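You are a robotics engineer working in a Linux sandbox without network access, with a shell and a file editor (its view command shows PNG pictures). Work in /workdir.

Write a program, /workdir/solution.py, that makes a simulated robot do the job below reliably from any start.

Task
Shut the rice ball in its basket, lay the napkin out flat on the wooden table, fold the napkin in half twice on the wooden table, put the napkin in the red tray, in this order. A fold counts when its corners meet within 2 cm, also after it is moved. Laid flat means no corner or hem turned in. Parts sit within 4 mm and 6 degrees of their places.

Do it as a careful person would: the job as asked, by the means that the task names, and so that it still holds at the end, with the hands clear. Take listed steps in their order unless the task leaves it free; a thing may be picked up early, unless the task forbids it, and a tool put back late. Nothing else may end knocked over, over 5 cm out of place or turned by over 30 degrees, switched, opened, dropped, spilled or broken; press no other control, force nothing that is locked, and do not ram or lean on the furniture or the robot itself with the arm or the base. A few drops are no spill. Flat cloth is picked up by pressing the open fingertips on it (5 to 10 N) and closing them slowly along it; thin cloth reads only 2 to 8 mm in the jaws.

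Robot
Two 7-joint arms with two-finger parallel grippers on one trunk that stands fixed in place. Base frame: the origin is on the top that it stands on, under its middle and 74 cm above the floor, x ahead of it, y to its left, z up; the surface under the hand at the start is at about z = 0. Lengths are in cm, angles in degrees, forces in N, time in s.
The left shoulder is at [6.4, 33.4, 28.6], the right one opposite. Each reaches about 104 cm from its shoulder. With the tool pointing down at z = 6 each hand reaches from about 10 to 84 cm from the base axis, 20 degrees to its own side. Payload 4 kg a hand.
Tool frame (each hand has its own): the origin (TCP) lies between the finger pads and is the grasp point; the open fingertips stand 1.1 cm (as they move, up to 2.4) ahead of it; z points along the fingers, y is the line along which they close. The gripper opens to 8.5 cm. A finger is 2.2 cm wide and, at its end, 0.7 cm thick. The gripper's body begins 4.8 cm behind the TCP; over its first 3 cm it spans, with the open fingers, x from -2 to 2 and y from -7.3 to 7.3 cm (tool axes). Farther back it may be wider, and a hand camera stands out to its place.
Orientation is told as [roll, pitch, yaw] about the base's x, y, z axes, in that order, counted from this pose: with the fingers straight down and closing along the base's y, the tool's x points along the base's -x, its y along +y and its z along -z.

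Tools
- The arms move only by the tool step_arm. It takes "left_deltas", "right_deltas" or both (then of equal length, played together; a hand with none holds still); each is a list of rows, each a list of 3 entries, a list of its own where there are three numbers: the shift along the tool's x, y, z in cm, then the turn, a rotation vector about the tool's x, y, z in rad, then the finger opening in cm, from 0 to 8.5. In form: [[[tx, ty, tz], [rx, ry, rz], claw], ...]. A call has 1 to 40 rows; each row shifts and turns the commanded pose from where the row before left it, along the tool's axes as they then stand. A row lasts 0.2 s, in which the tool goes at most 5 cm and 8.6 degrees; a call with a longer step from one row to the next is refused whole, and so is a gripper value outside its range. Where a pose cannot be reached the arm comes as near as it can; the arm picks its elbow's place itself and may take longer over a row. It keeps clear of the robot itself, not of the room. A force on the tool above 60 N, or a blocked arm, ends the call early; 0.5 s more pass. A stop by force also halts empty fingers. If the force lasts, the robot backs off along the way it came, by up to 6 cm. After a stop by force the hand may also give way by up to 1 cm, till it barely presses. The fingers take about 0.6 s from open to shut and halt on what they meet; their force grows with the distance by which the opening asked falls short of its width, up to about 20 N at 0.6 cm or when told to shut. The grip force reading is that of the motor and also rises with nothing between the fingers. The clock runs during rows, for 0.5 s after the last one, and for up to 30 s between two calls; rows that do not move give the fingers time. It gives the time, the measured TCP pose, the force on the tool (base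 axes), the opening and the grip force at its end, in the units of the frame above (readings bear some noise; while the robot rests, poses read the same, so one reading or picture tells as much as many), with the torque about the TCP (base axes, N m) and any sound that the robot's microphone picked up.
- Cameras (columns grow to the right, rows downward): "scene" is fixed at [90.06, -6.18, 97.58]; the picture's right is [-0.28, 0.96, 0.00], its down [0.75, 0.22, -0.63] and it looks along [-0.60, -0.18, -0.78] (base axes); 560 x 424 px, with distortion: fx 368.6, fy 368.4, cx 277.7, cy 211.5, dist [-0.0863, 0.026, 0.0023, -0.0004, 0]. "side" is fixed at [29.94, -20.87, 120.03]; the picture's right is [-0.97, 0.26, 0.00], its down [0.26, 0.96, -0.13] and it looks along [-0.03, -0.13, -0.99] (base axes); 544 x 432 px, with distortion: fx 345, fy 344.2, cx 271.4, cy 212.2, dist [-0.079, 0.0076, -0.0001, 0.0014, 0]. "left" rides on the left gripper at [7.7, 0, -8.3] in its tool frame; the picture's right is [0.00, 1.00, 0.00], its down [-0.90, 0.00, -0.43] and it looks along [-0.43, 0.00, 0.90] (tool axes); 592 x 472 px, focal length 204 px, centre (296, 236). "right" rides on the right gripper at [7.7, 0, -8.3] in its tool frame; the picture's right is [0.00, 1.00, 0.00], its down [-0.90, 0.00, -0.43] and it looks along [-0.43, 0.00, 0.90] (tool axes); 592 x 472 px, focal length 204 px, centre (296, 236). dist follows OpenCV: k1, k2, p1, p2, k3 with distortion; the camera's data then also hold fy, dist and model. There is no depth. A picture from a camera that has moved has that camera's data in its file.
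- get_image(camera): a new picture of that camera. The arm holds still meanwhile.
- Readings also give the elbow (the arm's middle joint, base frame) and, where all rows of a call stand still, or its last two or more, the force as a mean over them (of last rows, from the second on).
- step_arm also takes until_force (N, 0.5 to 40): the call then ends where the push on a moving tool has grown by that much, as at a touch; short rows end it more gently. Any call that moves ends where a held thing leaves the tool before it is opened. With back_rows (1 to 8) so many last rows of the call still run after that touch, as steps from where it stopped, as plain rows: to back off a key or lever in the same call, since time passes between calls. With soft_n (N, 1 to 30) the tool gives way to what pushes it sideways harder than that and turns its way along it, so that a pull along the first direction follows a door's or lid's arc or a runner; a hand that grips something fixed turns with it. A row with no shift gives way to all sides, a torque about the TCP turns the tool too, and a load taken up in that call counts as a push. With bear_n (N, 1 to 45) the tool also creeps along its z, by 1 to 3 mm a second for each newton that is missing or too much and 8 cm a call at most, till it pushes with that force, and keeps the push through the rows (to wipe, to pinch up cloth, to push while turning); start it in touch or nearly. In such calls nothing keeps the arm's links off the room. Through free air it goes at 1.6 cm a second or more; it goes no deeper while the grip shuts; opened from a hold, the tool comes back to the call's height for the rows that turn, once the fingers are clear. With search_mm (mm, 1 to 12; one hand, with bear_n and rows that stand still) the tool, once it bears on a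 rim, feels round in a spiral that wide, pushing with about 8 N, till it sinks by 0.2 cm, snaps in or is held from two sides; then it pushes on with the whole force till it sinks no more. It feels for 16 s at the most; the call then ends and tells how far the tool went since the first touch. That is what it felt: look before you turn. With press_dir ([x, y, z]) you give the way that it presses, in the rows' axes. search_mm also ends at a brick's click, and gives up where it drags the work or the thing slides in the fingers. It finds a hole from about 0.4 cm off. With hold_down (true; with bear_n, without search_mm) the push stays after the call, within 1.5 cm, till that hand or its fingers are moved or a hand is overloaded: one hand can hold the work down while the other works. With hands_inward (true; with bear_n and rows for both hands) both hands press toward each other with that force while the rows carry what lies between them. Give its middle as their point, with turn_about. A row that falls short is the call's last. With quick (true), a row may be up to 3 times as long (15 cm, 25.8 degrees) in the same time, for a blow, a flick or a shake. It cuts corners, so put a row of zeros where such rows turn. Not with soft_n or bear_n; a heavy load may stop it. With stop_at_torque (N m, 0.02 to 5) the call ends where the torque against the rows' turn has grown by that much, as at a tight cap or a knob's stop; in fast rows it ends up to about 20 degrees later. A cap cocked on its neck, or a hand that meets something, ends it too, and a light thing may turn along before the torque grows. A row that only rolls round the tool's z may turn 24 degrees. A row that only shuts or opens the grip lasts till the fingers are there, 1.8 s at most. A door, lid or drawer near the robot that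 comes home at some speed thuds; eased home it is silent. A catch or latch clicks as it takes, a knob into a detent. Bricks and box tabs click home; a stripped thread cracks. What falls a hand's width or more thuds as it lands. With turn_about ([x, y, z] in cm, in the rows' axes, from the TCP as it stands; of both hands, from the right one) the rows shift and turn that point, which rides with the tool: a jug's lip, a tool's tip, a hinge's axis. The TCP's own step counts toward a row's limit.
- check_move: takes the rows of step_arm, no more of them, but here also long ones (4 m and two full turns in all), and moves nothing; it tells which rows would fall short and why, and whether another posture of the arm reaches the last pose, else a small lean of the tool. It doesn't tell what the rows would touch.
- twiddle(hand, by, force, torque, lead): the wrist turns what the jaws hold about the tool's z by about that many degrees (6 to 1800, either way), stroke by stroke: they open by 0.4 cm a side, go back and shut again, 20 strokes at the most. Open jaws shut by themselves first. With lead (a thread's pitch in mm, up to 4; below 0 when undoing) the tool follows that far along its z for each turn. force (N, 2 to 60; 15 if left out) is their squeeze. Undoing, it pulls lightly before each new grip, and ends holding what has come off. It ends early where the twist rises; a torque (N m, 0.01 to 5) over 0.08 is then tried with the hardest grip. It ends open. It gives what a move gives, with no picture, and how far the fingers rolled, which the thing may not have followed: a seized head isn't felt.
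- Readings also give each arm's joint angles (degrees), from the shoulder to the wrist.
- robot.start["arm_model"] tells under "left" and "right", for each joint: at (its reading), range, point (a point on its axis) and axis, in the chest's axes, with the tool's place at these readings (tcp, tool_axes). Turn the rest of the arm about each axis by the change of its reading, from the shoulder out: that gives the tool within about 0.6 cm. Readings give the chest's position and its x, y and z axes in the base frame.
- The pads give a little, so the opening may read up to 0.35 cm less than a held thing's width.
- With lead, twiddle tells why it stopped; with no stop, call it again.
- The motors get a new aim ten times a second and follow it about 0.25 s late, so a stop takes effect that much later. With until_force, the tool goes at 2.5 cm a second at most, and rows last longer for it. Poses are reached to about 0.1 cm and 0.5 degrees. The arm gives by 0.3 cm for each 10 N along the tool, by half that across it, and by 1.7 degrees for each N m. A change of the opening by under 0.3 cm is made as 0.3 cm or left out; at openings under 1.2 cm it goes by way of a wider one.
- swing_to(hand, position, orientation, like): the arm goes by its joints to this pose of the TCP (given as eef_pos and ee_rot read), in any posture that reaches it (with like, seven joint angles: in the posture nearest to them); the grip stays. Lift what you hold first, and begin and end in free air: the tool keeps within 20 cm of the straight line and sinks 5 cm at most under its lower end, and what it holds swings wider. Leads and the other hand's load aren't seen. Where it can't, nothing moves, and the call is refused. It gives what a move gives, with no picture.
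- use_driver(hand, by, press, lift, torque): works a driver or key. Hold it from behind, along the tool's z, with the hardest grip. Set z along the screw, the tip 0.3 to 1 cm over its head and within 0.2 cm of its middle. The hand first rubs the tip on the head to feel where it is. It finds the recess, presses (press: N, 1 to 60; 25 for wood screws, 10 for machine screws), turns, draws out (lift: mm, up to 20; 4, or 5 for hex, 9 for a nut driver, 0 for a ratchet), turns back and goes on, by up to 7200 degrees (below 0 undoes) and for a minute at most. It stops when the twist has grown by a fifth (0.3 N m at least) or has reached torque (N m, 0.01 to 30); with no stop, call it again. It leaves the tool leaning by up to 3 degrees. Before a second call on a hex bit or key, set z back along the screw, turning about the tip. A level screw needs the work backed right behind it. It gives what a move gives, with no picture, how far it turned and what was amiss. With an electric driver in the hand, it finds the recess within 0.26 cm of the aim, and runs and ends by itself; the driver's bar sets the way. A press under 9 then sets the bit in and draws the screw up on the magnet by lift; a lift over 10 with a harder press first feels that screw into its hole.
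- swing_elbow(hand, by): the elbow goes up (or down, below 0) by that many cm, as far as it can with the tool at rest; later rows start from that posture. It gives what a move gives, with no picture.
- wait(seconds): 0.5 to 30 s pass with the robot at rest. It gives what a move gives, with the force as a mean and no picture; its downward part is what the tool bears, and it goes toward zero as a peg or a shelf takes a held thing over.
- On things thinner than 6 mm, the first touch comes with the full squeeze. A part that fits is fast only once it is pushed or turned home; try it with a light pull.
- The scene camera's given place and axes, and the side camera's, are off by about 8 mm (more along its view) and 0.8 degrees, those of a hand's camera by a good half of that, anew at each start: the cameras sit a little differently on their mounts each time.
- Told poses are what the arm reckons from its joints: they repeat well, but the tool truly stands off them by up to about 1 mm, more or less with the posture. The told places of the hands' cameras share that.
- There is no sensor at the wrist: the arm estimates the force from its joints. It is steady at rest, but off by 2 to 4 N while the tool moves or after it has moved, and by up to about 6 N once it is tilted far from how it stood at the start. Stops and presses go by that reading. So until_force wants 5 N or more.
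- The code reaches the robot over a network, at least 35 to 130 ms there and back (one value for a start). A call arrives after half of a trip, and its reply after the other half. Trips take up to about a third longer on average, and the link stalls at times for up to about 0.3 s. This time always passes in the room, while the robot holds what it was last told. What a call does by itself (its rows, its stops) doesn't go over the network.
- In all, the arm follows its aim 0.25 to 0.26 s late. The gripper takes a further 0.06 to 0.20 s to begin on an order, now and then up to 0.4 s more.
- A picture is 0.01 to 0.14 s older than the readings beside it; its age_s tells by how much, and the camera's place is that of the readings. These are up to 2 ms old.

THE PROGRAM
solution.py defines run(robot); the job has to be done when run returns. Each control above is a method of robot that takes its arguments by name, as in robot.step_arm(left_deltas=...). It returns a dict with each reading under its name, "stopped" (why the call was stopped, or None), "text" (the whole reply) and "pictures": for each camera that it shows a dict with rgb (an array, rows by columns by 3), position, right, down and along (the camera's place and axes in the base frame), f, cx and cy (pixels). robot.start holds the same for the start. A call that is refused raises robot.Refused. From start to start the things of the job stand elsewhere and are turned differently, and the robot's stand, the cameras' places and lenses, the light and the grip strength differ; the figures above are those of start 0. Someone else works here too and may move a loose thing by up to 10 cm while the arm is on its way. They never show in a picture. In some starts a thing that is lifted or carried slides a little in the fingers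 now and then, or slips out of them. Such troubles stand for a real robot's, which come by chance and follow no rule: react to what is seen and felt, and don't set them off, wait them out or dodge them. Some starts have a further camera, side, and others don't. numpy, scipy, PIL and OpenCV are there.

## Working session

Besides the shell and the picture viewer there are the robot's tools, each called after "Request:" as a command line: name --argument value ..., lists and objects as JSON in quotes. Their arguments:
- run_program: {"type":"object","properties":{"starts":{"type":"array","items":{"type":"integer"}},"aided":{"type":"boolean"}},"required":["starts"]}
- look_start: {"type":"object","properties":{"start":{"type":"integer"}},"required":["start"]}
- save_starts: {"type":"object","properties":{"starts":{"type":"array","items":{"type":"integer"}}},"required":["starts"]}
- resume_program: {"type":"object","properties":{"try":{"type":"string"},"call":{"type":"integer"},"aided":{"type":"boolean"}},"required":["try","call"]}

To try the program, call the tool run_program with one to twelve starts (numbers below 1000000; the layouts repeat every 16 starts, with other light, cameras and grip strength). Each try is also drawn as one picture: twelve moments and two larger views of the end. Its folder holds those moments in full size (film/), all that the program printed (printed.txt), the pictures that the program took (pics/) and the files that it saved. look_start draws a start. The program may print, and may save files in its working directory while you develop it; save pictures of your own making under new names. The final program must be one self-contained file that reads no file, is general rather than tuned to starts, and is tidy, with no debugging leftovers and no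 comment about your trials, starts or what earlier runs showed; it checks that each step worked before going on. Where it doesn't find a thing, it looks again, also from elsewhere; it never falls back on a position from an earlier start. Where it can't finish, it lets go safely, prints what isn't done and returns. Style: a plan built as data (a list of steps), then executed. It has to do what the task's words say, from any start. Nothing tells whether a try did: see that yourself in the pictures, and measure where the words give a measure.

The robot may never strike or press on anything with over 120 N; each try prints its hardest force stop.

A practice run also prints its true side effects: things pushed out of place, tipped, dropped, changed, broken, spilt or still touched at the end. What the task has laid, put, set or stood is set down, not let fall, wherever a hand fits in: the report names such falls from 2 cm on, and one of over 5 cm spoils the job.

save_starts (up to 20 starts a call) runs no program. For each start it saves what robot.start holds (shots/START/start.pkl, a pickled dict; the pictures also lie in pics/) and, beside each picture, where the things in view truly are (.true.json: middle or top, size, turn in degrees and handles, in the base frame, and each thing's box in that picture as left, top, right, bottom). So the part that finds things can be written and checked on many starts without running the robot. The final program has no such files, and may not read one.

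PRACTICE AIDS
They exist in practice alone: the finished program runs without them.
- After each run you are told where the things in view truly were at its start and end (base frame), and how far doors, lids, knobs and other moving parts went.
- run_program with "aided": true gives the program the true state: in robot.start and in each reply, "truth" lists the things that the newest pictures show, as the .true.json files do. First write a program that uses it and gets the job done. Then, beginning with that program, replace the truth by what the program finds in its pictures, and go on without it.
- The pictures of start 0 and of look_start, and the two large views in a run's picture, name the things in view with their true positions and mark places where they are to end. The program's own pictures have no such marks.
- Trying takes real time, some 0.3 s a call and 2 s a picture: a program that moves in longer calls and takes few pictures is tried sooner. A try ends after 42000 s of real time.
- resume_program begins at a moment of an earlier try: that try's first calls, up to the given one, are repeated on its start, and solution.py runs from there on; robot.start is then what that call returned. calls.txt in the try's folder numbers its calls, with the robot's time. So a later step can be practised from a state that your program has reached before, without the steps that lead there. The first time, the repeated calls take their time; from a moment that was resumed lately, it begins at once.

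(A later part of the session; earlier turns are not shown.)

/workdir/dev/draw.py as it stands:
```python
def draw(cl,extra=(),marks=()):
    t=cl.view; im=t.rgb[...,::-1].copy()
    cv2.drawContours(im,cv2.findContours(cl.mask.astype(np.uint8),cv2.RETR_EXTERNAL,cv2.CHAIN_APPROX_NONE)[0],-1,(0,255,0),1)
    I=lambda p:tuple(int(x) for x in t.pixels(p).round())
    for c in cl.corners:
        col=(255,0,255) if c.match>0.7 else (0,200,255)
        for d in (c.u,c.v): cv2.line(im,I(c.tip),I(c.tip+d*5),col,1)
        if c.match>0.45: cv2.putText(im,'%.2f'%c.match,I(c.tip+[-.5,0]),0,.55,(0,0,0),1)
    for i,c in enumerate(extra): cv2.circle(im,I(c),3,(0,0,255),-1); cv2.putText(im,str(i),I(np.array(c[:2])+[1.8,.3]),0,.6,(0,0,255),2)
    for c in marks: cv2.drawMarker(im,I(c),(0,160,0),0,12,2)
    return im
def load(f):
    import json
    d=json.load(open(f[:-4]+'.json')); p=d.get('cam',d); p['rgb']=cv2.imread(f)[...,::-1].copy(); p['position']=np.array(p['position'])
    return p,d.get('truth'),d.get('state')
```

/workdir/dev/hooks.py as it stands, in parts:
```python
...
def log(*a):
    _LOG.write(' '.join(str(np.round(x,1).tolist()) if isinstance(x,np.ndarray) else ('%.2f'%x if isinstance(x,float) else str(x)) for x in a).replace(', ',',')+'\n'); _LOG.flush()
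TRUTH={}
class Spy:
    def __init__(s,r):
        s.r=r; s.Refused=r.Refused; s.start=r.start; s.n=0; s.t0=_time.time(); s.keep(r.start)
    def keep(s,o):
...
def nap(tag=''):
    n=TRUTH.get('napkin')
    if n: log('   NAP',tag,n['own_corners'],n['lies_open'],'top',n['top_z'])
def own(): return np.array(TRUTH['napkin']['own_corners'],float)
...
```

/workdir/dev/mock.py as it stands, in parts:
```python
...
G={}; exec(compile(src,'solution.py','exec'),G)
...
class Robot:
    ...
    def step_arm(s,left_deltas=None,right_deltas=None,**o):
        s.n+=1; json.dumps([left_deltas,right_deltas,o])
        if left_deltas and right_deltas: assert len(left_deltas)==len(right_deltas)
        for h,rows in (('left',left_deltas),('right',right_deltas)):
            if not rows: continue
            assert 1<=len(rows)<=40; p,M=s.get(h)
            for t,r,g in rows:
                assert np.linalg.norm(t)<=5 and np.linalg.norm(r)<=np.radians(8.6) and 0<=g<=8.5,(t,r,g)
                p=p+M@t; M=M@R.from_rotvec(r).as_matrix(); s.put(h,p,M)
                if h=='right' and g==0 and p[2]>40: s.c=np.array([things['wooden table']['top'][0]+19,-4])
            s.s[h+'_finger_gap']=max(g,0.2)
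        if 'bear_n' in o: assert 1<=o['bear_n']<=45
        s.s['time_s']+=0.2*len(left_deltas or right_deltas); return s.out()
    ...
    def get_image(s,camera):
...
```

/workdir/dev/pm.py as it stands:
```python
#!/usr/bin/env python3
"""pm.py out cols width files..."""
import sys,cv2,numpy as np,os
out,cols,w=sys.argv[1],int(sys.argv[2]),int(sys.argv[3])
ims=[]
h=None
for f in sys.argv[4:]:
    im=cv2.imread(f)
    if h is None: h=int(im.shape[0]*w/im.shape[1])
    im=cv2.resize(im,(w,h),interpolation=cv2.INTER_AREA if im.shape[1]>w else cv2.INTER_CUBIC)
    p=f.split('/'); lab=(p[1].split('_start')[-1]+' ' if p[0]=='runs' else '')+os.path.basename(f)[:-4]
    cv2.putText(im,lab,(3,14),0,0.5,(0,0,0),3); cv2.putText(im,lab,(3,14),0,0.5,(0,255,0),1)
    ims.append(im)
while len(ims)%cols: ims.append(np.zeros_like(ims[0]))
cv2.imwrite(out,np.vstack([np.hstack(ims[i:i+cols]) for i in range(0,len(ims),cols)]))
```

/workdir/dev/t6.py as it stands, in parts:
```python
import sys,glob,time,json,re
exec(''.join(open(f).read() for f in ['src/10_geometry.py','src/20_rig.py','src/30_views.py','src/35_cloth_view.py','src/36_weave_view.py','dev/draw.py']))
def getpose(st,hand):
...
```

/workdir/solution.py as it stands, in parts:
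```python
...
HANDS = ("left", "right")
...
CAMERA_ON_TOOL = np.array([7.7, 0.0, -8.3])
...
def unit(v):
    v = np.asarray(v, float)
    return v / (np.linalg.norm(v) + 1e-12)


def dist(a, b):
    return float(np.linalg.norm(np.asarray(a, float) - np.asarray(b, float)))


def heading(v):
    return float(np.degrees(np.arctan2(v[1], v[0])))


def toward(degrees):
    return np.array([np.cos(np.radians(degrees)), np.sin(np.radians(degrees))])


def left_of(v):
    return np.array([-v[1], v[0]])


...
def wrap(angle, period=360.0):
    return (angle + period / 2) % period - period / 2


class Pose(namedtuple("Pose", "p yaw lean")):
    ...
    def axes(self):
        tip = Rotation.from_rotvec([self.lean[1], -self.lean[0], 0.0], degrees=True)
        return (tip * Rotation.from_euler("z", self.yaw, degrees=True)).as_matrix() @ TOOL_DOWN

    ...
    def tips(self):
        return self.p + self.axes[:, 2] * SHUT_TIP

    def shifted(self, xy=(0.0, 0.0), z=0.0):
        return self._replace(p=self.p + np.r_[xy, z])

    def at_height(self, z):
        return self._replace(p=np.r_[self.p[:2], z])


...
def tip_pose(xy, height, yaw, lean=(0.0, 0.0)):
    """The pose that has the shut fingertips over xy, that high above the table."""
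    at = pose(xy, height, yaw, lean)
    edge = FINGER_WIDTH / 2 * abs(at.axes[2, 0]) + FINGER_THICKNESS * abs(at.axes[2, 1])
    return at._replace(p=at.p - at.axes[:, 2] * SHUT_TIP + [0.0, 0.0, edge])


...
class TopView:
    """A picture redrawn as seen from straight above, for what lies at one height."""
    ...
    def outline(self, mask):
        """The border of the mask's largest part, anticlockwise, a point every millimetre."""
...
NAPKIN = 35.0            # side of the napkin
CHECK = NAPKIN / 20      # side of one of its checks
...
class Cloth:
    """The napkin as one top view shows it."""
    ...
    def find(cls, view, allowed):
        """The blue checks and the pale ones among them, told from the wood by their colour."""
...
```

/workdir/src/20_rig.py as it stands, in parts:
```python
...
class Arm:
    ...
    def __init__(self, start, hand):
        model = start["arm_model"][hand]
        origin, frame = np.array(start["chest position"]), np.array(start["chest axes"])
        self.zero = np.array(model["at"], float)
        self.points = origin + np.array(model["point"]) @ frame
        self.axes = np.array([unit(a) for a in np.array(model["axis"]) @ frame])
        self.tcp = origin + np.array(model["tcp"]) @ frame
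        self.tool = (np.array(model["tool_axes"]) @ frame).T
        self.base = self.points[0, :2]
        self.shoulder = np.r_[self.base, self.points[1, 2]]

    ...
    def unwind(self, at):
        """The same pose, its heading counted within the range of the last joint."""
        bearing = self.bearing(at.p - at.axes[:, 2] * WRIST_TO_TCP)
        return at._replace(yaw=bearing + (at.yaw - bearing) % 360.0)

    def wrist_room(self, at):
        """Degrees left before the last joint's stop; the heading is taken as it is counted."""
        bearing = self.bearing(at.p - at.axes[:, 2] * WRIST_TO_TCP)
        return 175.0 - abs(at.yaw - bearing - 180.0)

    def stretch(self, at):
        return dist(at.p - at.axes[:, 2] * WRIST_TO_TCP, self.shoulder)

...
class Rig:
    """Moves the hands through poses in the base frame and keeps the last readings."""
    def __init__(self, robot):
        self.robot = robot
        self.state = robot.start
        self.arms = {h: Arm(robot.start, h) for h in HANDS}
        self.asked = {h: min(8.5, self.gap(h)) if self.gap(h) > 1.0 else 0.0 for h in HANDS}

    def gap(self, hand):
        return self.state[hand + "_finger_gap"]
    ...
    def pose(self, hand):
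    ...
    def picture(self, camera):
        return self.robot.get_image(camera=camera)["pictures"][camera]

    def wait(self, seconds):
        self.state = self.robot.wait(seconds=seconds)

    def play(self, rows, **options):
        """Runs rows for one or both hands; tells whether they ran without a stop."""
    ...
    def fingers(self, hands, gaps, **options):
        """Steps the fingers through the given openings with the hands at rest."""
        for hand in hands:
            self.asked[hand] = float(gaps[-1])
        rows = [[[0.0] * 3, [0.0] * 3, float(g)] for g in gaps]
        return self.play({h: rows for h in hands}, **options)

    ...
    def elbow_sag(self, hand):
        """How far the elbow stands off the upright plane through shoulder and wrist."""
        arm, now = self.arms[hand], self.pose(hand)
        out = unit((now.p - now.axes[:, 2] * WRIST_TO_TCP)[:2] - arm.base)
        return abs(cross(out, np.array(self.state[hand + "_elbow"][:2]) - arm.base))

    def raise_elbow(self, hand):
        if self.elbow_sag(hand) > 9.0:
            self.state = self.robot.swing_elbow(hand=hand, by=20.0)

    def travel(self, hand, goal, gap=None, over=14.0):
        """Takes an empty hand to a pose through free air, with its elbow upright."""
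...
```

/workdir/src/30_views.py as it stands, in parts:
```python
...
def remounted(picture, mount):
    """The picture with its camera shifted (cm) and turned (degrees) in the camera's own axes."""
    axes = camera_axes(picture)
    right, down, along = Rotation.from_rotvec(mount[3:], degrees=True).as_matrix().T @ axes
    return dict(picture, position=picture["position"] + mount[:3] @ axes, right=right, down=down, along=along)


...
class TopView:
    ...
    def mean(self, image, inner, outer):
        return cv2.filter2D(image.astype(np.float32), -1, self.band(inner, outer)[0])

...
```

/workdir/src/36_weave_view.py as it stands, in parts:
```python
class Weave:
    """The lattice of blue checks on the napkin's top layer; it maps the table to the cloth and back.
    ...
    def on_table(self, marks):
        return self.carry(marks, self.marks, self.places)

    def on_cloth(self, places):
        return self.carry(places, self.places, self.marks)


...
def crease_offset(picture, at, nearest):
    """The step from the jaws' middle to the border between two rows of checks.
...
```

```bash
cd /workdir; python3 - <<'E'
import re
s=open('src/20_rig.py').read()
s=s.replace('''        self.asked = {h: min(8.5, self.gap(h)) if self.gap(h) > 1.0 else 0.0 for h in HANDS}
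''','''        self.asked = {h: min(8.5, self.gap(h)) if self.gap(h) > 1.0 else 0.0 for h in HANDS}
        self.mounts = {h: np.zeros(6) for h in HANDS}
''')
s=s.replace('''        return self.robot.get_image(camera=camera)["pictures"][camera]
''','''        picture = self.robot.get_image(camera=camera)["pictures"][camera]
        return remounted(picture, self.mounts[camera]) if camera in HANDS else picture
''')
s=s.rstrip('\n')+'''

    def travel_all(self, goals, gap=None, over=10.0):
        """Takes empty hands to their poses: together where the way is plain, else one after the other."""
        goals = {h: self.arms[h].unwind(g) for h, g in goals.items()}
        plain = all(abs(g.yaw - self.pose(h).yaw) <= 100.0 and self.elbow_sag(h) <= 12.0 for h, g in goals.items())
        if plain and len(goals) > 1:
            ways = {h: [at.at_height(max(over, at.p[2])) for at in (self.pose(h), g)] + [g] for h, g in goals.items()}
            if self.sweep(ways, 4.8, gap=gap):
                return True
        return all([self.travel(h, g, gap=gap, over=over) for h, g in goals.items()])

    def rise(self, hands, by=9.0):
        self.sweep({h: [self.pose(h).shifted(z=by)] for h in hands})

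    def pick_yaw(self, hand, xy, yaw, turn=0.0, end=None):
        """The heading or its opposite, whichever leaves the wrist room, also after a turn and a move to end."""
        arm, now = self.arms[hand], self.pose(hand).yaw

        def worth(choice):
            first = arm.unwind(pose(xy, 5.0, choice))
            last = pose(xy if end is None else end, 5.0, first.yaw + turn)
            return min(arm.wrist_room(first), arm.wrist_room(last), 45.0) - 0.05 * abs(first.yaw - now), first.yaw

        return max(worth(yaw), worth(yaw + 180.0))[1]

    def reachable(self, hand, xy, height, yaw, lean=(0.0, 0.0), beyond=(0.0, 0.0)):
        """A fingertip pose that leans, if need be, to keep the wrist off the arm's own column."""
        arm = self.arms[hand]
        way = toward(yaw) * np.sign((arm.base - np.asarray(xy)[:2]) @ toward(yaw))
        for extra in range(0, 31, 2):
            at = tip_pose(xy, height, yaw, np.asarray(lean) + way * extra)
            if min(arm.stretch(at), arm.stretch(at.shifted(beyond))) > 25.5:
                break
        return at

    def look_pose(self, hand, xy, height, yaw=None, lean=8.0):
        """The pose that has the hand's camera at that height over xy."""
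        if yaw is None:
            bearing = self.arms[hand].bearing(xy)
            yaw = np.clip(self.pose(hand).yaw, bearing + 50.0, bearing + 310.0)
        at = pose(xy, height, yaw, -lean * toward(yaw))
        return at._replace(p=at.p - at.axes @ CAMERA_ON_TOOL)
'''
open('src/20_rig.py','w').write(s)
E
cat > src/50_cloth_hands.py <<'E'


# ---------------------------------------------------------------- handling cloth

OPENING = 5.0            # the jaws' opening at the start of a pinch
PRESS = 7.0              # how hard the fingertips bear on the cloth meanwhile
EMPTY, JAMMED = 0.08, 0.45      # the jaws read less with no cloth, and more with a crumple in them


def holding(rig, hands):
    return all(rig.gap(h) > EMPTY for h in hands)


def hover(rig, grips, opening=OPENING, height=2.5):
    return rig.travel_all({h: g.shifted(z=height) for h, g in grips.items()}, gap=opening)


def pinch(rig, grips, opening=OPENING):
    """From just above: presses the open fingertips on the cloth and closes them along it."""
    shorter = 1.3 * (opening / 8.5) ** 3
    rig.sweep({h: [g.shifted(z=0.4 - shorter)] for h, g in grips.items()}, 2.5, gap=opening)
    bias = {h: float(np.clip(rig.force(h)[2], -2.0, 5.0)) for h in grips}
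    for hands in [list(grips)] if np.ptp(list(bias.values())) < 3.0 else [[h] for h in grips]:
        force = PRESS + float(np.mean([bias[h] for h in hands]))
        rig.fingers(hands, [opening] * 5, bear_n=force)
        if not rig.fingers(hands, [*np.arange(opening - 0.7, 1.1, -0.7), 0.0, 0.0], bear_n=force):
            rig.fingers(hands, [0.0, 0.0], bear_n=force)
    log('   PINCH', [rig.gap(h) for h in grips], 'bias', list(bias.values())); nap('pinched')  #DEV
    return holding(rig, grips)


def spread(rig, ways, opening=OPENING + 0.5):
    """Undoes a pinch: opens the jaws while they bear on the cloth, one fingertip staying and one going its way."""
    rig.fingers(ways, [0.0] * 4, bear_n=4.0)
    gaps = [*np.linspace(1.3, opening, 7), opening, opening, opening]
    shifts = [*np.diff([0.0, *gaps[:7]]) / 2, 0.5, 0.5, 0.5]
    rig.asked.update({h: opening for h in ways})
    rig.play({h: [[(rig.pose(h).axes.T @ np.r_[way * shift, 0.0]).tolist(), [0.0] * 3, float(gap)]
                  for gap, shift in zip(gaps, shifts)] for h, way in ways.items()}, bear_n=4.0)
    nap('spread')  #DEV


def let_go(rig, hands):
    rig.fingers(hands, [2.0, 4.0])
    rig.rise(hands)


class Pair:
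    """Both hands, with the cloth hanging from the line between them.

    The line's heading runs from the left hand to the right one; turns tells by how
    much each hand must turn till its grip lies along that line.
    """

    def __init__(self, rig, splay=0.0, turns=None):
        self.rig, self.splay = rig, splay
        self.measure()
        self.yaws = {h: rig.pose(h).yaw - self.line + (turns[h] if turns else 0.0) for h in HANDS}

    def measure(self):
        a, b = (self.rig.pose(h).tips for h in HANDS)
        self.middle, self.height = (a + b)[:2] / 2, (a + b)[2] / 2
        self.line, self.width = wrap(heading(b - a) + 90.0) - 90.0, dist(a, b)

    def poses(self, middle, height, line=None, width=None, pitch=0.0, beyond=(0.0, 0.0)):
        line, width = self.line if line is None else line, width or self.width
        along = toward(line)
        return {h: self.rig.reachable(h, middle - side * along * width / 2, height, line + self.yaws[h],
                                      side * along * self.splay + left_of(along) * pitch, beyond)
                for h, side in zip(HANDS, (1, -1))}

    def sweep(self, stations, speed, **options):
        arrived = self.rig.sweep({h: [poses[h] for poses in stations] for h in HANDS}, speed, **options)
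        self.measure()
        return arrived

    def hang(self, middle, height, line, width):
        """Lifts the cloth and carries it to where it is to be laid from."""
        stations = [{h: self.rig.pose(h).shifted(z=0.12 * height) for h in HANDS}]
        for moved, risen, widened in ((0.3, 0.6, 0.5), (0.7, 0.95, 1.0), (1.0, 1.0, 1.0)):
            stations.append(self.poses(self.middle + (middle - self.middle) * moved, height * risen,
                                       self.line + (line - self.line) * moved,
                                       self.width + (width - self.width) * widened))
        arrived = self.sweep(stations, 3.5)
        for hand in HANDS:
            self.rig.raise_elbow(hand)
        nap('hung')  #DEV
        return arrived

    def tighten(self, most):
        """Draws the hands apart till the cloth is taut between them."""
        self.sweep([self.poses(self.middle, self.height, width=most)], 0.4, until_force=6.0)
        log('   TIGHT to', self.width, 'most', most, str(self.rig.state['stopped'])[:30], [self.rig.gap(h) for h in HANDS])  #DEV
        if self.rig.state["stopped"]:
            self.width -= 1.0

    def lay(self, way, run, end=0.3, pitch=0.0, speed=3.0, beyond=(0.0, 0.0)):
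        """Brushes the hanging hem over the table and lays the rest down after it, to the line's left (1) or right."""
        ahead, top = left_of(toward(self.line)) * way, self.height
        path = ((5.0, top - 2.8, 0.0), ((run + 3.5) / 2, (top + end) / 2 - 0.3, 0.5), (run - 1.5, end + 2.2, 1.0), (run, end, 1.0))
        arrived = self.sweep([self.poses(self.middle + ahead * gone, height, pitch=way * pitch * share, beyond=beyond)
                              for gone, height, share in path], speed)
        nap('laid')  #DEV
        return arrived
E
cat > dev/e10.py <<'E'

import pickle
def fix_start(robot):
    if 'arm_model' not in robot.start:
        robot.start=dict(robot.start,arm_model=ARM_MODEL)
def see(rig,hand,centre,half,name,front,rim):
    v=TopView(rig.picture(hand),centre,half); g=v.grid
    cl=Cloth.find(v,(g[...,0]<front+.5)&(g[...,1]<rim)); nap(name)
    cv2.imwrite(name+'.png',draw(cl,own())); return cl
def overview(rig,centre,name,front,rim,height=43,half=26):
    rig.travel_all({'left':pose([38,26],24,float(np.clip(rig.pose('left').yaw,40,290))),'right':rig.look_pose('right',centre,height)})
    return see(rig,'right',centre,half,name,front,rim)
def crease(cl,axis):
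    w=Weave(cl); o=w.on_cloth(cl.outline[::3]); lo,hi=np.percentile(o,[8,92],axis=0); mid=(lo+hi)/2; k=1-axis
    snapped=(np.round(mid[k]/CHECK-.5)+.5)*CHECK; near=o[abs(o[:,k]-snapped)<2.5][:,axis]
    marks=np.zeros((2,2)); marks[:,k]=snapped; marks[:,axis]=near.min()+2.0,near.max()-2.0
    log('   CREASE mid',mid[k],'snapped',snapped,'n',len(w.marks),'len',marks[1,axis]-marks[0,axis]); return w.on_table(marks),marks[1,axis]-marks[0,axis]
def drape(rig,a,b,length,splay,line,start,way,run,lead,opening=5.):
    e=unit(b-a); G={}; ahead=left_of(e)*way
    for h,p,k in (('left',a,1),('right',b,-1)):
        yaw=heading(e*k) if splay else rig.pick_yaw(h,p,heading(e))
        G[h]=rig.reachable(h,p,0,yaw,e*k*splay)
    todo=list(HANDS); bias={h:0. for h in HANDS}
    for attempt in range(4):
        hover(rig,{h:G[h] for h in todo},opening)
        for h in todo:
            off=crease_offset(rig.picture(h),rig.pose(h),0.); log('   HOVER',h,off@ahead)
            G[h]=G[h].shifted(rig.pose(h).tips[:2]-G[h].tips[:2]+off-ahead*(lead-bias[h]))
        pinch(rig,{h:G[h] for h in todo},opening)
        err={h:crease_offset(rig.picture(h),rig.pose(h),1.6)@ahead-lead for h in HANDS}; log('   ERR',[round(err[h],2) for h in HANDS],[rig.gap(h) for h in HANDS])
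        todo=[h for h in HANDS if abs(err[h])>.3 or not EMPTY<rig.gap(h)<JAMMED]
        if not todo or attempt==3: break
        for h in todo: bias[h]+=0.5*err[h]
        spread(rig,{h:np.zeros(2) for h in todo},opening+.3); rig.rise(todo,2.5)
    pr=Pair(rig,splay); log('   WIDTH',pr.width,'cloth',length)
    pr.hang(np.array(start,float),NAPKIN/2-opening/2+2.4,line,min(max(pr.width,length),pr.width+1)+.1); rig.wait(1.0); nap('still'); rig.picture('scene')
    pr.lay(way,run,.4,0,2.2); d=left_of(toward(pr.line))*way; rig.picture('right'); rig.picture('left')
    rig.fingers(HANDS,[1.5]); nap('opened')
    rig.sweep({h:[rig.pose(h).shifted(d*1.5,1.5),rig.pose(h).shifted(d*3,5),rig.pose(h).shifted(d*3,12)] for h in HANDS},2.5,gap=2.5)
def mismatch(tag):
    oc=own(); log('   MISS',tag,sorted(round(dist(oc[i],oc[j]),1) for i in range(4) for j in range(i)),'top',TRUTH['napkin']['top_z'])
def run(robot):
    robot=Spy(robot); log(list(robot.start)); fix_start(robot); rig=Rig(robot); T=TRUTH
    rig.picture('scene'); tb=T['wooden table']['top']; front=tb[0]+39; rim=tb[1]+69.5-27.2
    centre=np.array(T['napkin']['centre'][:2]); cl=see(rig,'right',centre,26,'f0',front,rim)
    (a,b),n=crease(cl,0); end=min(rim-7,10)
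    drape(rig,a,b,n,0,0,[front-21,end-24],1,24,0.)
    cl=overview(rig,np.array([front-21,end-6]),'f1',front,rim); mismatch('fold1')
    (b,a),n=crease(cl,1)
    drape(rig,a,b,n,8,-90,[19,-4],1,24,0.)
    cl=overview(rig,np.array([36,-4]),'f2',front,rim,30,15); mismatch('fold2')
    log('real',_time.time()-robot.t0)
E
python3 - <<'E'
import pickle
s=pickle.load(open('/workdir/shots/0/start.pkl','rb'))
open('/workdir/dev/arm.py','w').write('\nARM_MODEL='+repr(s['arm_model'])+'\n')
E
cat > dev/build.sh <<'E'
#!/bin/bash
# build.sh [experiment files]: src parts + dev hooks + experiment
cd /workdir; cat src/*.py dev/hooks.py dev/draw.py dev/arm.py "$@" > solution.py; python3 -m py_compile solution.py && python3 -m pyflakes solution.py 2>/dev/null | head
E
dev/build.sh dev/e10.py; sed -i 's/\(s.c=np.array(things\[.napkin.\]\[.centre.\]\[:2\])\);/\1 if not os.environ.get("FLAT") else np.array([35.,-2.]);/' dev/mock.py; FLAT=1 python3 dev/mock.py 5; grep -vE '^#|NAP' /tmp/mock/log.txt | cut -c1-150 | tail -30
```

```text
swing right call 4
swing left call 23
['stopped','text','time_s','left_eef_pos','left_ee_rot','left_force','left_moment','left_finger_gap','left_grasp_force','left_joint angles','left_elbo
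   CREASE mid 0.09 snapped 0.88 n 77 len 31.24
   HOVER left 0.20
   HOVER right 0.47
   PINCH [0.2,0.2] bias [0.0,0.0]
   ERR [np.float64(0.0),np.float64(-0.01)] [0.2,0.2]
   WIDTH 31.04 cloth 31.24
   MISS fold1 [35.0,35.0,35.0,35.0,49.5,49.5] top 6.90
   CREASE mid 0.89 snapped 0.88 n 100 len 31.18
   HOVER left -0.11
   HOVER right 0.21
   PINCH [0.2,0.2] bias [0.0,0.0]
   ERR [np.float64(0.01),np.float64(-0.02)] [0.2,0.2]
   WIDTH 31.03 cloth 31.18
Traceback (most recent call last):
  File "/workdir/dev/mock.py", line 52, in <module>
    r=Robot(); G['run'](r); print('done',r.s['time_s'],r.n)
               ~~~~~~~~^^^
  File "solution.py", line 921, in run
    cl=overview(rig,np.array([36,-4]),'f2',front,rim,30,15); mismatch('fold2')
  File "solution.py", line 882, in overview
    return see(rig,'right',centre,half,name,front,rim)
  File "solution.py", line 879, in see
    cv2.imwrite(name+'.png',draw(cl,own())); return cl
                            ~~~~^^^^^^^^^^
  File "solution.py", line 855, in draw
    t=cl.view; im=t.rgb[...,::-1].copy()
      ^^^^^^^
AttributeError: 'NoneType' object has no attribute 'view'
```

Request:
resume_program --try "008_start5" --call 45 --aided true

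```text
start 5: the program crashed; ended at 116 s after 1 calls; force stops 0; side effects: rice tray was pushed out of place; picture: runs/011_start5/film.png
truly, at the start (base frame, cm): rice basket middle [50.1, -52.0, 4.0], turned 79.0 degrees; sticky rice ball middle [44.7, -42.6, 2.2], turned 94.0 degrees; woven lid middle [44.7, -75.7, 4.0], turned -74.0 degrees; napkin middle [19.9, -77.2, 1.8], its own corners [[23.6, -72.8, 0.1], [30.3, -80.8, 1.0], [21.9, -85.2, 0.1], [5.3, -68.8, 0.1]], 34% lying open; wooden table top [16.5, -22.5, 0.0], turned -90.0 degrees; rice tray top [33.1, 2.4, 0.4], turned 67.0 degrees; red tray middle [33.1, 2.4, 1.0], turned 67.0 degrees; rice board middle [43.1, -69.9, 0.5], turned 85.0 degrees
truly, at the end (base frame, cm): rice basket middle [50.1, -52.0, 4.0], turned 79.0 degrees; sticky rice ball middle [44.7, -42.6, 2.2], turned 94.0 degrees; woven lid middle [44.7, -75.7, 4.0], turned -74.0 degrees; napkin middle [36.5, -1.1, 0.1], its own corners [[53.6, 15.8, 0.1], [18.6, 16.1, 0.1], [18.5, -17.1, 0.1], [53.9, -19.3, 0.1]], 94% lying open; wooden table top [16.5, -22.5, 0.0], turned -90.0 degrees; rice tray top [33.0, 32.6, 0.4], turned 90.0 degrees; red tray middle [33.0, 32.6, 1.0], turned 90.0 degrees
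Traceback (most recent call last):
  File "solution.py", line 914, in run
    rig.picture('scene'); tb=T['wooden table']['top']; front=tb[0]+39; rim=tb[1]+69.5-27.2
    ~~~~~~~~~~~^^^^^^^^^
  File "solution.py", line 169, in picture
    picture = self.robot.get_image(camera=camera)["pictures"][camera]
              ~~~~~~~~~~~~~~~~~~~~^^^^^^^^^^^^^^^
  File "solution.py", line 838, in call
    _json.dump({'cam':{k:(v.tolist() if isinstance(v,np.ndarray) else v) for k,v in p.items() if k!='rgb'},'truth':TRUTH,'state':{k:v for k,v in getattr(s,'last',s.start).items() if k.startswith(('left_','right_'))}},open('p%03d_%s.json'%(s.n,kw['camera']),'w'))
                                                                                                                                                 ^^^^^^^^^^^^^^^^^^^^^^^^^^^^^^^
AttributeError: 'function' object has no attribute 'items'
```

Request:
resume_program --try "008_start8" --call 55 --aided true

```text
start 8: the program crashed; ended at 136 s after 1 calls; force stops 0; side effects: rice tray was pushed out of place; picture: runs/012_start8/film.png
truly, at the start (base frame, cm): rice basket middle [43.1, -49.0, 4.0], turned 123.0 degrees; sticky rice ball middle [48.7, -63.7, 3.2], turned 20.0 degrees; woven lid middle [40.3, -83.8, 3.6], turned 51.0 degrees; napkin middle [21.2, -77.9, 1.6], its own corners [[25.7, -77.8, 0.1], [26.7, -87.9, 1.8], [17.1, -89.8, 0.1], [12.7, -62.8, 0.3]], 36% lying open; wooden table top [16.5, -22.5, 0.0], turned -90.0 degrees; rice tray top [35.8, 3.7, 0.4], turned 58.0 degrees; red tray middle [35.8, 3.7, 1.0], turned 58.0 degrees; rice board middle [43.3, -70.4, 0.5], turned 82.0 degrees
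truly, at the end (base frame, cm): rice basket middle [43.1, -49.0, 4.0], turned 123.0 degrees; sticky rice ball middle [48.7, -63.7, 3.2], turned 20.0 degrees; woven lid middle [40.3, -83.8, 3.6], turned 51.0 degrees; napkin middle [34.6, -3.1, 0.1], its own corners [[17.1, 13.8, 0.9], [52.0, 14.5, 0.2], [52.3, -19.9, 0.1], [17.7, -20.7, 0.9]], 96% lying open; wooden table top [16.5, -22.5, 0.0], turned -90.0 degrees; rice tray top [35.7, 32.5, 0.4], turned 90.0 degrees; red tray middle [35.7, 32.5, 1.0], turned 90.0 degrees
Traceback (most recent call last):
  File "solution.py", line 914, in run
    rig.picture('scene'); tb=T['wooden table']['top']; front=tb[0]+39; rim=tb[1]+69.5-27.2
    ~~~~~~~~~~~^^^^^^^^^
  File "solution.py", line 169, in picture
    picture = self.robot.get_image(camera=camera)["pictures"][camera]
              ~~~~~~~~~~~~~~~~~~~~^^^^^^^^^^^^^^^
  File "solution.py", line 838, in call
    _json.dump({'cam':{k:(v.tolist() if isinstance(v,np.ndarray) else v) for k,v in p.items() if k!='rgb'},'truth':TRUTH,'state':{k:v for k,v in getattr(s,'last',s.start).items() if k.startswith(('left_','right_'))}},open('p%03d_%s.json'%(s.n,kw['camera']),'w'))
                                                                                                                                                 ^^^^^^^^^^^^^^^^^^^^^^^^^^^^^^^
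AttributeError: 'function' object has no attribute 'items'
```

```bash
cd /workdir; ls -ld --time-style=full-iso runs/01[1-9]*; for d in runs/01[1-9]*; do grep -vE '^#' $d/log.txt | cut -c1-130; done
```

```text
drwxr-xr-x 4 agent agent 4096 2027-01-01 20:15:09.820222607 +0000 runs/011_start5
drwxr-xr-x 4 agent agent 4096 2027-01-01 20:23:35.320243928 +0000 runs/012_start8
['stopped','text','time_s','left_eef_pos','left_ee_rot','left_force','left_moment','left_finger_gap','left_grasp_force','left_join
['stopped','text','time_s','left_eef_pos','left_ee_rot','left_force','left_moment','left_finger_gap','left_grasp_force','left_join
```

```bash
cd /workdir; sed -i 's/s.r=r; s.Refused=r.Refused; s.start=r.start;/s.r=r; s.Refused=r.Refused; s.start=s.last=r.start;/' dev/hooks.py; head -1 runs/011_start5/log.txt; dev/build.sh dev/e10.py
```

```text
['stopped','text','time_s','left_eef_pos','left_ee_rot','left_force','left_moment','left_finger_gap','left_grasp_force','left_joint angles','left_elbow','right_eef_pos','right_ee_rot','right_force','right_moment','right_finger_gap','right_grasp_force','right_joint angles','right_elbow','chest position','chest axes','taken','truth','pictures','arm_model']
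```

Request:
resume_program --try "008_start5" --call 45 --aided true

```text
start 5: the program ran to its end; ended at 239 s after 84 calls; force stops 0; side effects: rice tray was pushed out of place; picture: runs/013_start5/film.png
truly, at the start (base frame, cm): rice basket middle [50.1, -52.0, 4.0], turned 79.0 degrees; sticky rice ball middle [44.7, -42.6, 2.2], turned 94.0 degrees; woven lid middle [44.7, -75.7, 4.0], turned -74.0 degrees; napkin middle [19.9, -77.2, 1.8], its own corners [[23.6, -72.8, 0.1], [30.3, -80.8, 1.0], [21.9, -85.2, 0.1], [5.3, -68.8, 0.1]], 34% lying open; wooden table top [16.5, -22.5, 0.0], turned -90.0 degrees; rice tray top [33.1, 2.4, 0.4], turned 67.0 degrees; red tray middle [33.1, 2.4, 1.0], turned 67.0 degrees; rice board middle [43.1, -69.9, 0.5], turned 85.0 degrees
truly, at the end (base frame, cm): rice basket middle [50.1, -52.0, 4.0], turned 79.0 degrees; sticky rice ball middle [44.7, -42.6, 2.2], turned 94.0 degrees; woven lid middle [44.7, -75.7, 4.0], turned -74.0 degrees; napkin middle [35.9, -2.0, 1.0], its own corners [[27.5, 1.3, 0.1], [24.2, -3.8, 0.4], [25.8, -10.3, 0.2], [34.0, -13.2, 0.1]], 29% lying open; wooden table top [16.5, -22.5, 0.0], turned -90.0 degrees; rice tray top [33.0, 32.6, 0.4], turned 90.0 degrees; red tray middle [33.0, 32.6, 1.0], turned 90.0 degrees
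```

```bash
cd /workdir; d=$(ls -d runs/* | tail -1); echo $d; grep -vE '^#' $d/log.txt | cut -c1-130 | tail -n +2
```

```text
runs/013_start5
   NAP f0 [[53.6,15.8,0.1],[18.6,16.1,0.1],[18.5,-17.1,0.1],[53.9,-19.3,0.1]] 0.94 top 0.90
   CREASE mid 0.88 snapped 0.88 n 100 len 31.24
   HOVER left 0.34
   HOVER right 0.53
   PINCH [0.67,0.51] bias [1.3,-0.8]
   NAP pinched [[54.9,13.5,0.1],[19.4,15.4,0.1],[18.3,-15.3,0.1],[54.0,-17.7,0.1]] 0.86 top 1.80
   ERR [np.float64(0.25),np.float64(-0.5)] [0.67,0.51]
   NAP spread [[54.6,13.8,0.1],[19.9,16.3,0.1],[18.5,-16.4,0.1],[53.7,-18.6,0.1]] 0.90 top 1.50
   HOVER left -0.14
   HOVER right 0.43
   PINCH [0.19,0.24] bias [1.5,0.5]
   NAP pinched [[55.3,11.5,0.1],[19.7,14.3,0.1],[18.1,-14.5,0.1],[53.7,-17.6,0.1]] 0.83 top 2.80
   ERR [np.float64(-0.16),np.float64(0.21)] [0.19,0.24]
   WIDTH 30.85 cloth 31.24
   NAP hung [[51.8,-9.3,4.8],[16.8,-13.9,2.1],[15.9,-15.1,2.4],[51.0,-17.7,1.1]] 0.11 top 19.80
   NAP still [[51.9,-9.1,4.9],[16.8,-13.3,2.2],[16.0,-14.6,2.4],[51.1,-16.1,0.8]] 0.10 top 19.80
   NAP laid [[52.9,-1.2,0.1],[17.5,-4.7,0.1],[16.0,-4.6,0.1],[51.4,-6.3,0.1]] 0.47 top 3.10
   NAP opened [[53.2,-1.2,0.1],[17.8,-4.5,0.1],[16.3,-4.4,0.1],[51.7,-6.3,0.1]] 0.50 top 3.00
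   NAP f1 [[53.2,-1.2,0.1],[17.8,-4.5,0.1],[16.3,-4.4,0.1],[51.7,-6.3,0.1]] 0.52 top 1.80
   MISS fold1 [1.5,5.3,33.9,35.5,35.6,37.0] top 1.80
   CREASE mid 1.08 snapped 0.88 n 50 len 14.50
   HOVER left 0.41
   HOVER right 0.43
   PINCH [0.56,0.16] bias [1.2,-0.2]
   NAP pinched [[53.0,-0.5,0.2],[18.8,-3.2,0.1],[19.6,-5.9,0.1],[49.7,-6.5,0.1]] 0.49 top 2.80
   ERR [np.float64(0.43),np.float64(0.77)] [0.56,0.16]
   NAP spread [[53.4,-0.7,0.2],[18.2,-3.3,0.1],[19.1,-6.0,0.1],[51.0,-6.2,0.1]] 0.52 top 1.80
   HOVER left 0.31
   HOVER right 0.66
   PINCH [0.24,0.19] bias [1.1,-0.1]
   NAP pinched [[52.8,0.2,0.2],[18.1,-1.3,0.1],[18.7,-4.1,0.1],[48.9,-6.4,0.1]] 0.48 top 2.50
   ERR [np.float64(-0.34),np.float64(0.67)] [0.24,0.19]
   NAP spread [[53.4,-0.3,0.2],[17.7,-2.0,0.1],[18.5,-4.7,0.1],[50.2,-6.2,0.1]] 0.50 top 2.00
   HOVER left 0.16
   HOVER right 0.64
   PINCH [0.29,0.19] bias [1.6,0.1]
   NAP pinched [[52.8,1.5,0.2],[18.4,-0.7,0.1],[18.8,-3.5,0.1],[49.1,-5.6,0.1]] 0.46 top 2.90
   ERR [np.float64(-0.63),np.float64(-0.58)] [0.29,0.19]
   NAP spread [[53.6,0.5,0.2],[18.0,-1.1,0.1],[18.6,-3.9,0.1],[51.1,-5.5,0.1]] 0.50 top 2.40
   HOVER left 0.41
   HOVER right 0.84
   PINCH [0.45,0.19] bias [2.0,-1.0]
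   NAP pinched [[53.2,1.5,0.2],[18.7,0.2,0.1],[20.7,-4.4,0.1],[49.3,-5.5,0.1]] 0.46 top 3.20
   ERR [np.float64(-0.07),np.float64(0.78)] [0.45,0.19]
   WIDTH 15.05 cloth 14.50
   NAP hung [[22.6,0.7,0.1],[17.0,-4.4,0.1],[17.7,-11.3,1.2],[18.3,-13.7,7.1]] 0.10 top 20.10
   NAP still [[22.6,0.7,0.1],[17.0,-4.4,0.1],[17.0,-11.3,1.2],[17.8,-13.5,7.1]] 0.11 top 20.10
   NAP laid [[27.5,1.3,0.1],[24.4,-3.8,0.5],[25.8,-10.3,0.2],[34.0,-13.2,0.1]] 0.27 top 3.30
   NAP opened [[27.5,1.3,0.1],[24.2,-3.8,0.4],[25.9,-10.3,0.2],[34.0,-13.2,0.1]] 0.28 top 3.20
   NAP f2 [[27.5,1.3,0.1],[24.2,-3.8,0.4],[25.8,-10.3,0.2],[34.0,-13.2,0.1]] 0.29 top 3.20
   MISS fold2 [6.1,6.7,8.7,11.7,13.6,15.9] top 3.20
real 514.33
```

```bash
cd /workdir; d=runs/013_start5; sed -n 2,48p $d/log.txt | grep -v NAP | sed -E 's/ el\[[^]]*\]//g; s/ j7=[-0-9]*//g' | cut -c1-200; python3 dev/pm.py v/m1.png 3 592 $(ls $d/p0*.png | sed -n '3,14p')
```

```text
#1 pic scene
#2 pic right
   CREASE mid 0.88 snapped 0.88 n 100 len 31.24
#3 t=119.5 step_ L [21.8,-0.6,4.9] [0,0,177] g5.04/0 F[-1,-1,0] R [52.5,-2.0,5.0] [0,0,177] g5.04/0 F[2,-2,0] 
#4 pic left
   HOVER left 0.34
#5 pic right
   HOVER right 0.53
#6 t=121.0 step_ L [21.8,-0.2,2.5] [0,0,177] g5.04/0 F[2,0,1] R [52.5,-1.5,2.6] [0,0,177] g5.04/0 F[0,-1,-1] 
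#7 t=122.6 step_ L [21.8,-0.3,2.2] [0,0,177] g5.09/0 F[1,0,7] R [52.6,-1.4,2.2] [0,0,177] g5.09/1 F[0,0,8] 
#8 t=129.8 step_ L [21.8,-0.3,2.6] [0,0,177] g0.67/10 F[1,0,6] R [52.6,-1.4,2.6] [0,0,177] g0.51/5 F[0,-1,7] 
   PINCH [0.67,0.51] bias [1.3,-0.8]
#9 pic left
#10 pic right
   ERR [np.float64(0.25),np.float64(-0.5)] [0.67,0.51]
#11 t=131.7 step_ L [21.8,-0.3,2.7] [0,0,177] g0.64/8 F[0,0,4] R [52.6,-1.4,2.6] [0,0,177] g0.48/5 F[1,0,4] 
#12 t=135.9 step_ L [21.8,-0.3,2.2] [0,0,177] g5.36/1 F[-1,-1,4] R [52.6,-1.4,2.2] [0,0,177] g5.31/0 F[1,-1,5] 
#13 t=136.9 step_ L [21.8,-0.2,4.5] [0,0,177] g5.36/0 F[1,-1,-1] R [52.5,-1.5,4.5] [0,0,177] g5.31/0 F[1,-1,0] 
#14 t=138.6 step_ L [21.8,-0.3,5.0] [0,0,177] g5.04/0 F[1,-1,1] R [52.5,-1.6,4.9] [0,0,177] g4.99/0 F[2,-1,1] 
#15 pic left
   HOVER left -0.14
#16 pic right
   HOVER right 0.43
#17 t=140.0 step_ L [21.8,-0.2,2.5] [0,0,177] g5.04/0 F[1,-1,2] R [52.5,-1.3,2.6] [0,0,177] g4.99/0 F[1,-1,0] 
#18 t=141.6 step_ L [21.8,-0.2,2.2] [0,0,177] g5.09/1 F[-1,1,8] R [52.6,-1.2,2.2] [0,0,177] g5.04/1 F[0,-1,9] 
#19 t=145.0 step_ L [21.8,-0.3,2.5] [0,0,177] g0.19/38 F[-1,2,9] R [52.6,-1.2,2.5] [0,0,177] g0.24/39 F[2,-1,7] 
   PINCH [0.19,0.24] bias [1.5,0.5]
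#20 pic left
#21 pic right
   ERR [np.float64(-0.16),np.float64(0.21)] [0.19,0.24]
   WIDTH 30.85 cloth 31.24
#22 t=147.7 step_ L [18.7,-13.9,19.5] [0,0,179] g0.19/39 F[1,1,0] R [50.2,-14.0,19.4] [0,0,179] g0.24/38 F[1,-1,0] 
#23 t=149.3 wait 
#24 pic scene
#25 t=153.3 step_ L [18.6,10.1,2.8] [0,0,179] g0.19/39 F[2,-1,0] R [50.2,10.0,2.9] [0,0,179] g0.24/39 F[0,0,2] 
#26 pic right
#27 pic left
#28 t=154.6 step_ L [18.6,10.1,2.8] [0,0,179] g1.47/0 F[1,-1,0] R [50.2,10.0,3.0] [0,0,179] g1.52/0 F[1,-1,0] 
#29 t=156.8 step_ L [18.6,13.0,14.8] [0,0,179] g2.48/0 F[1,0,-1] R [50.3,13.0,15.0] [0,0,179] g2.53/0 F[1,-1,0] 
```

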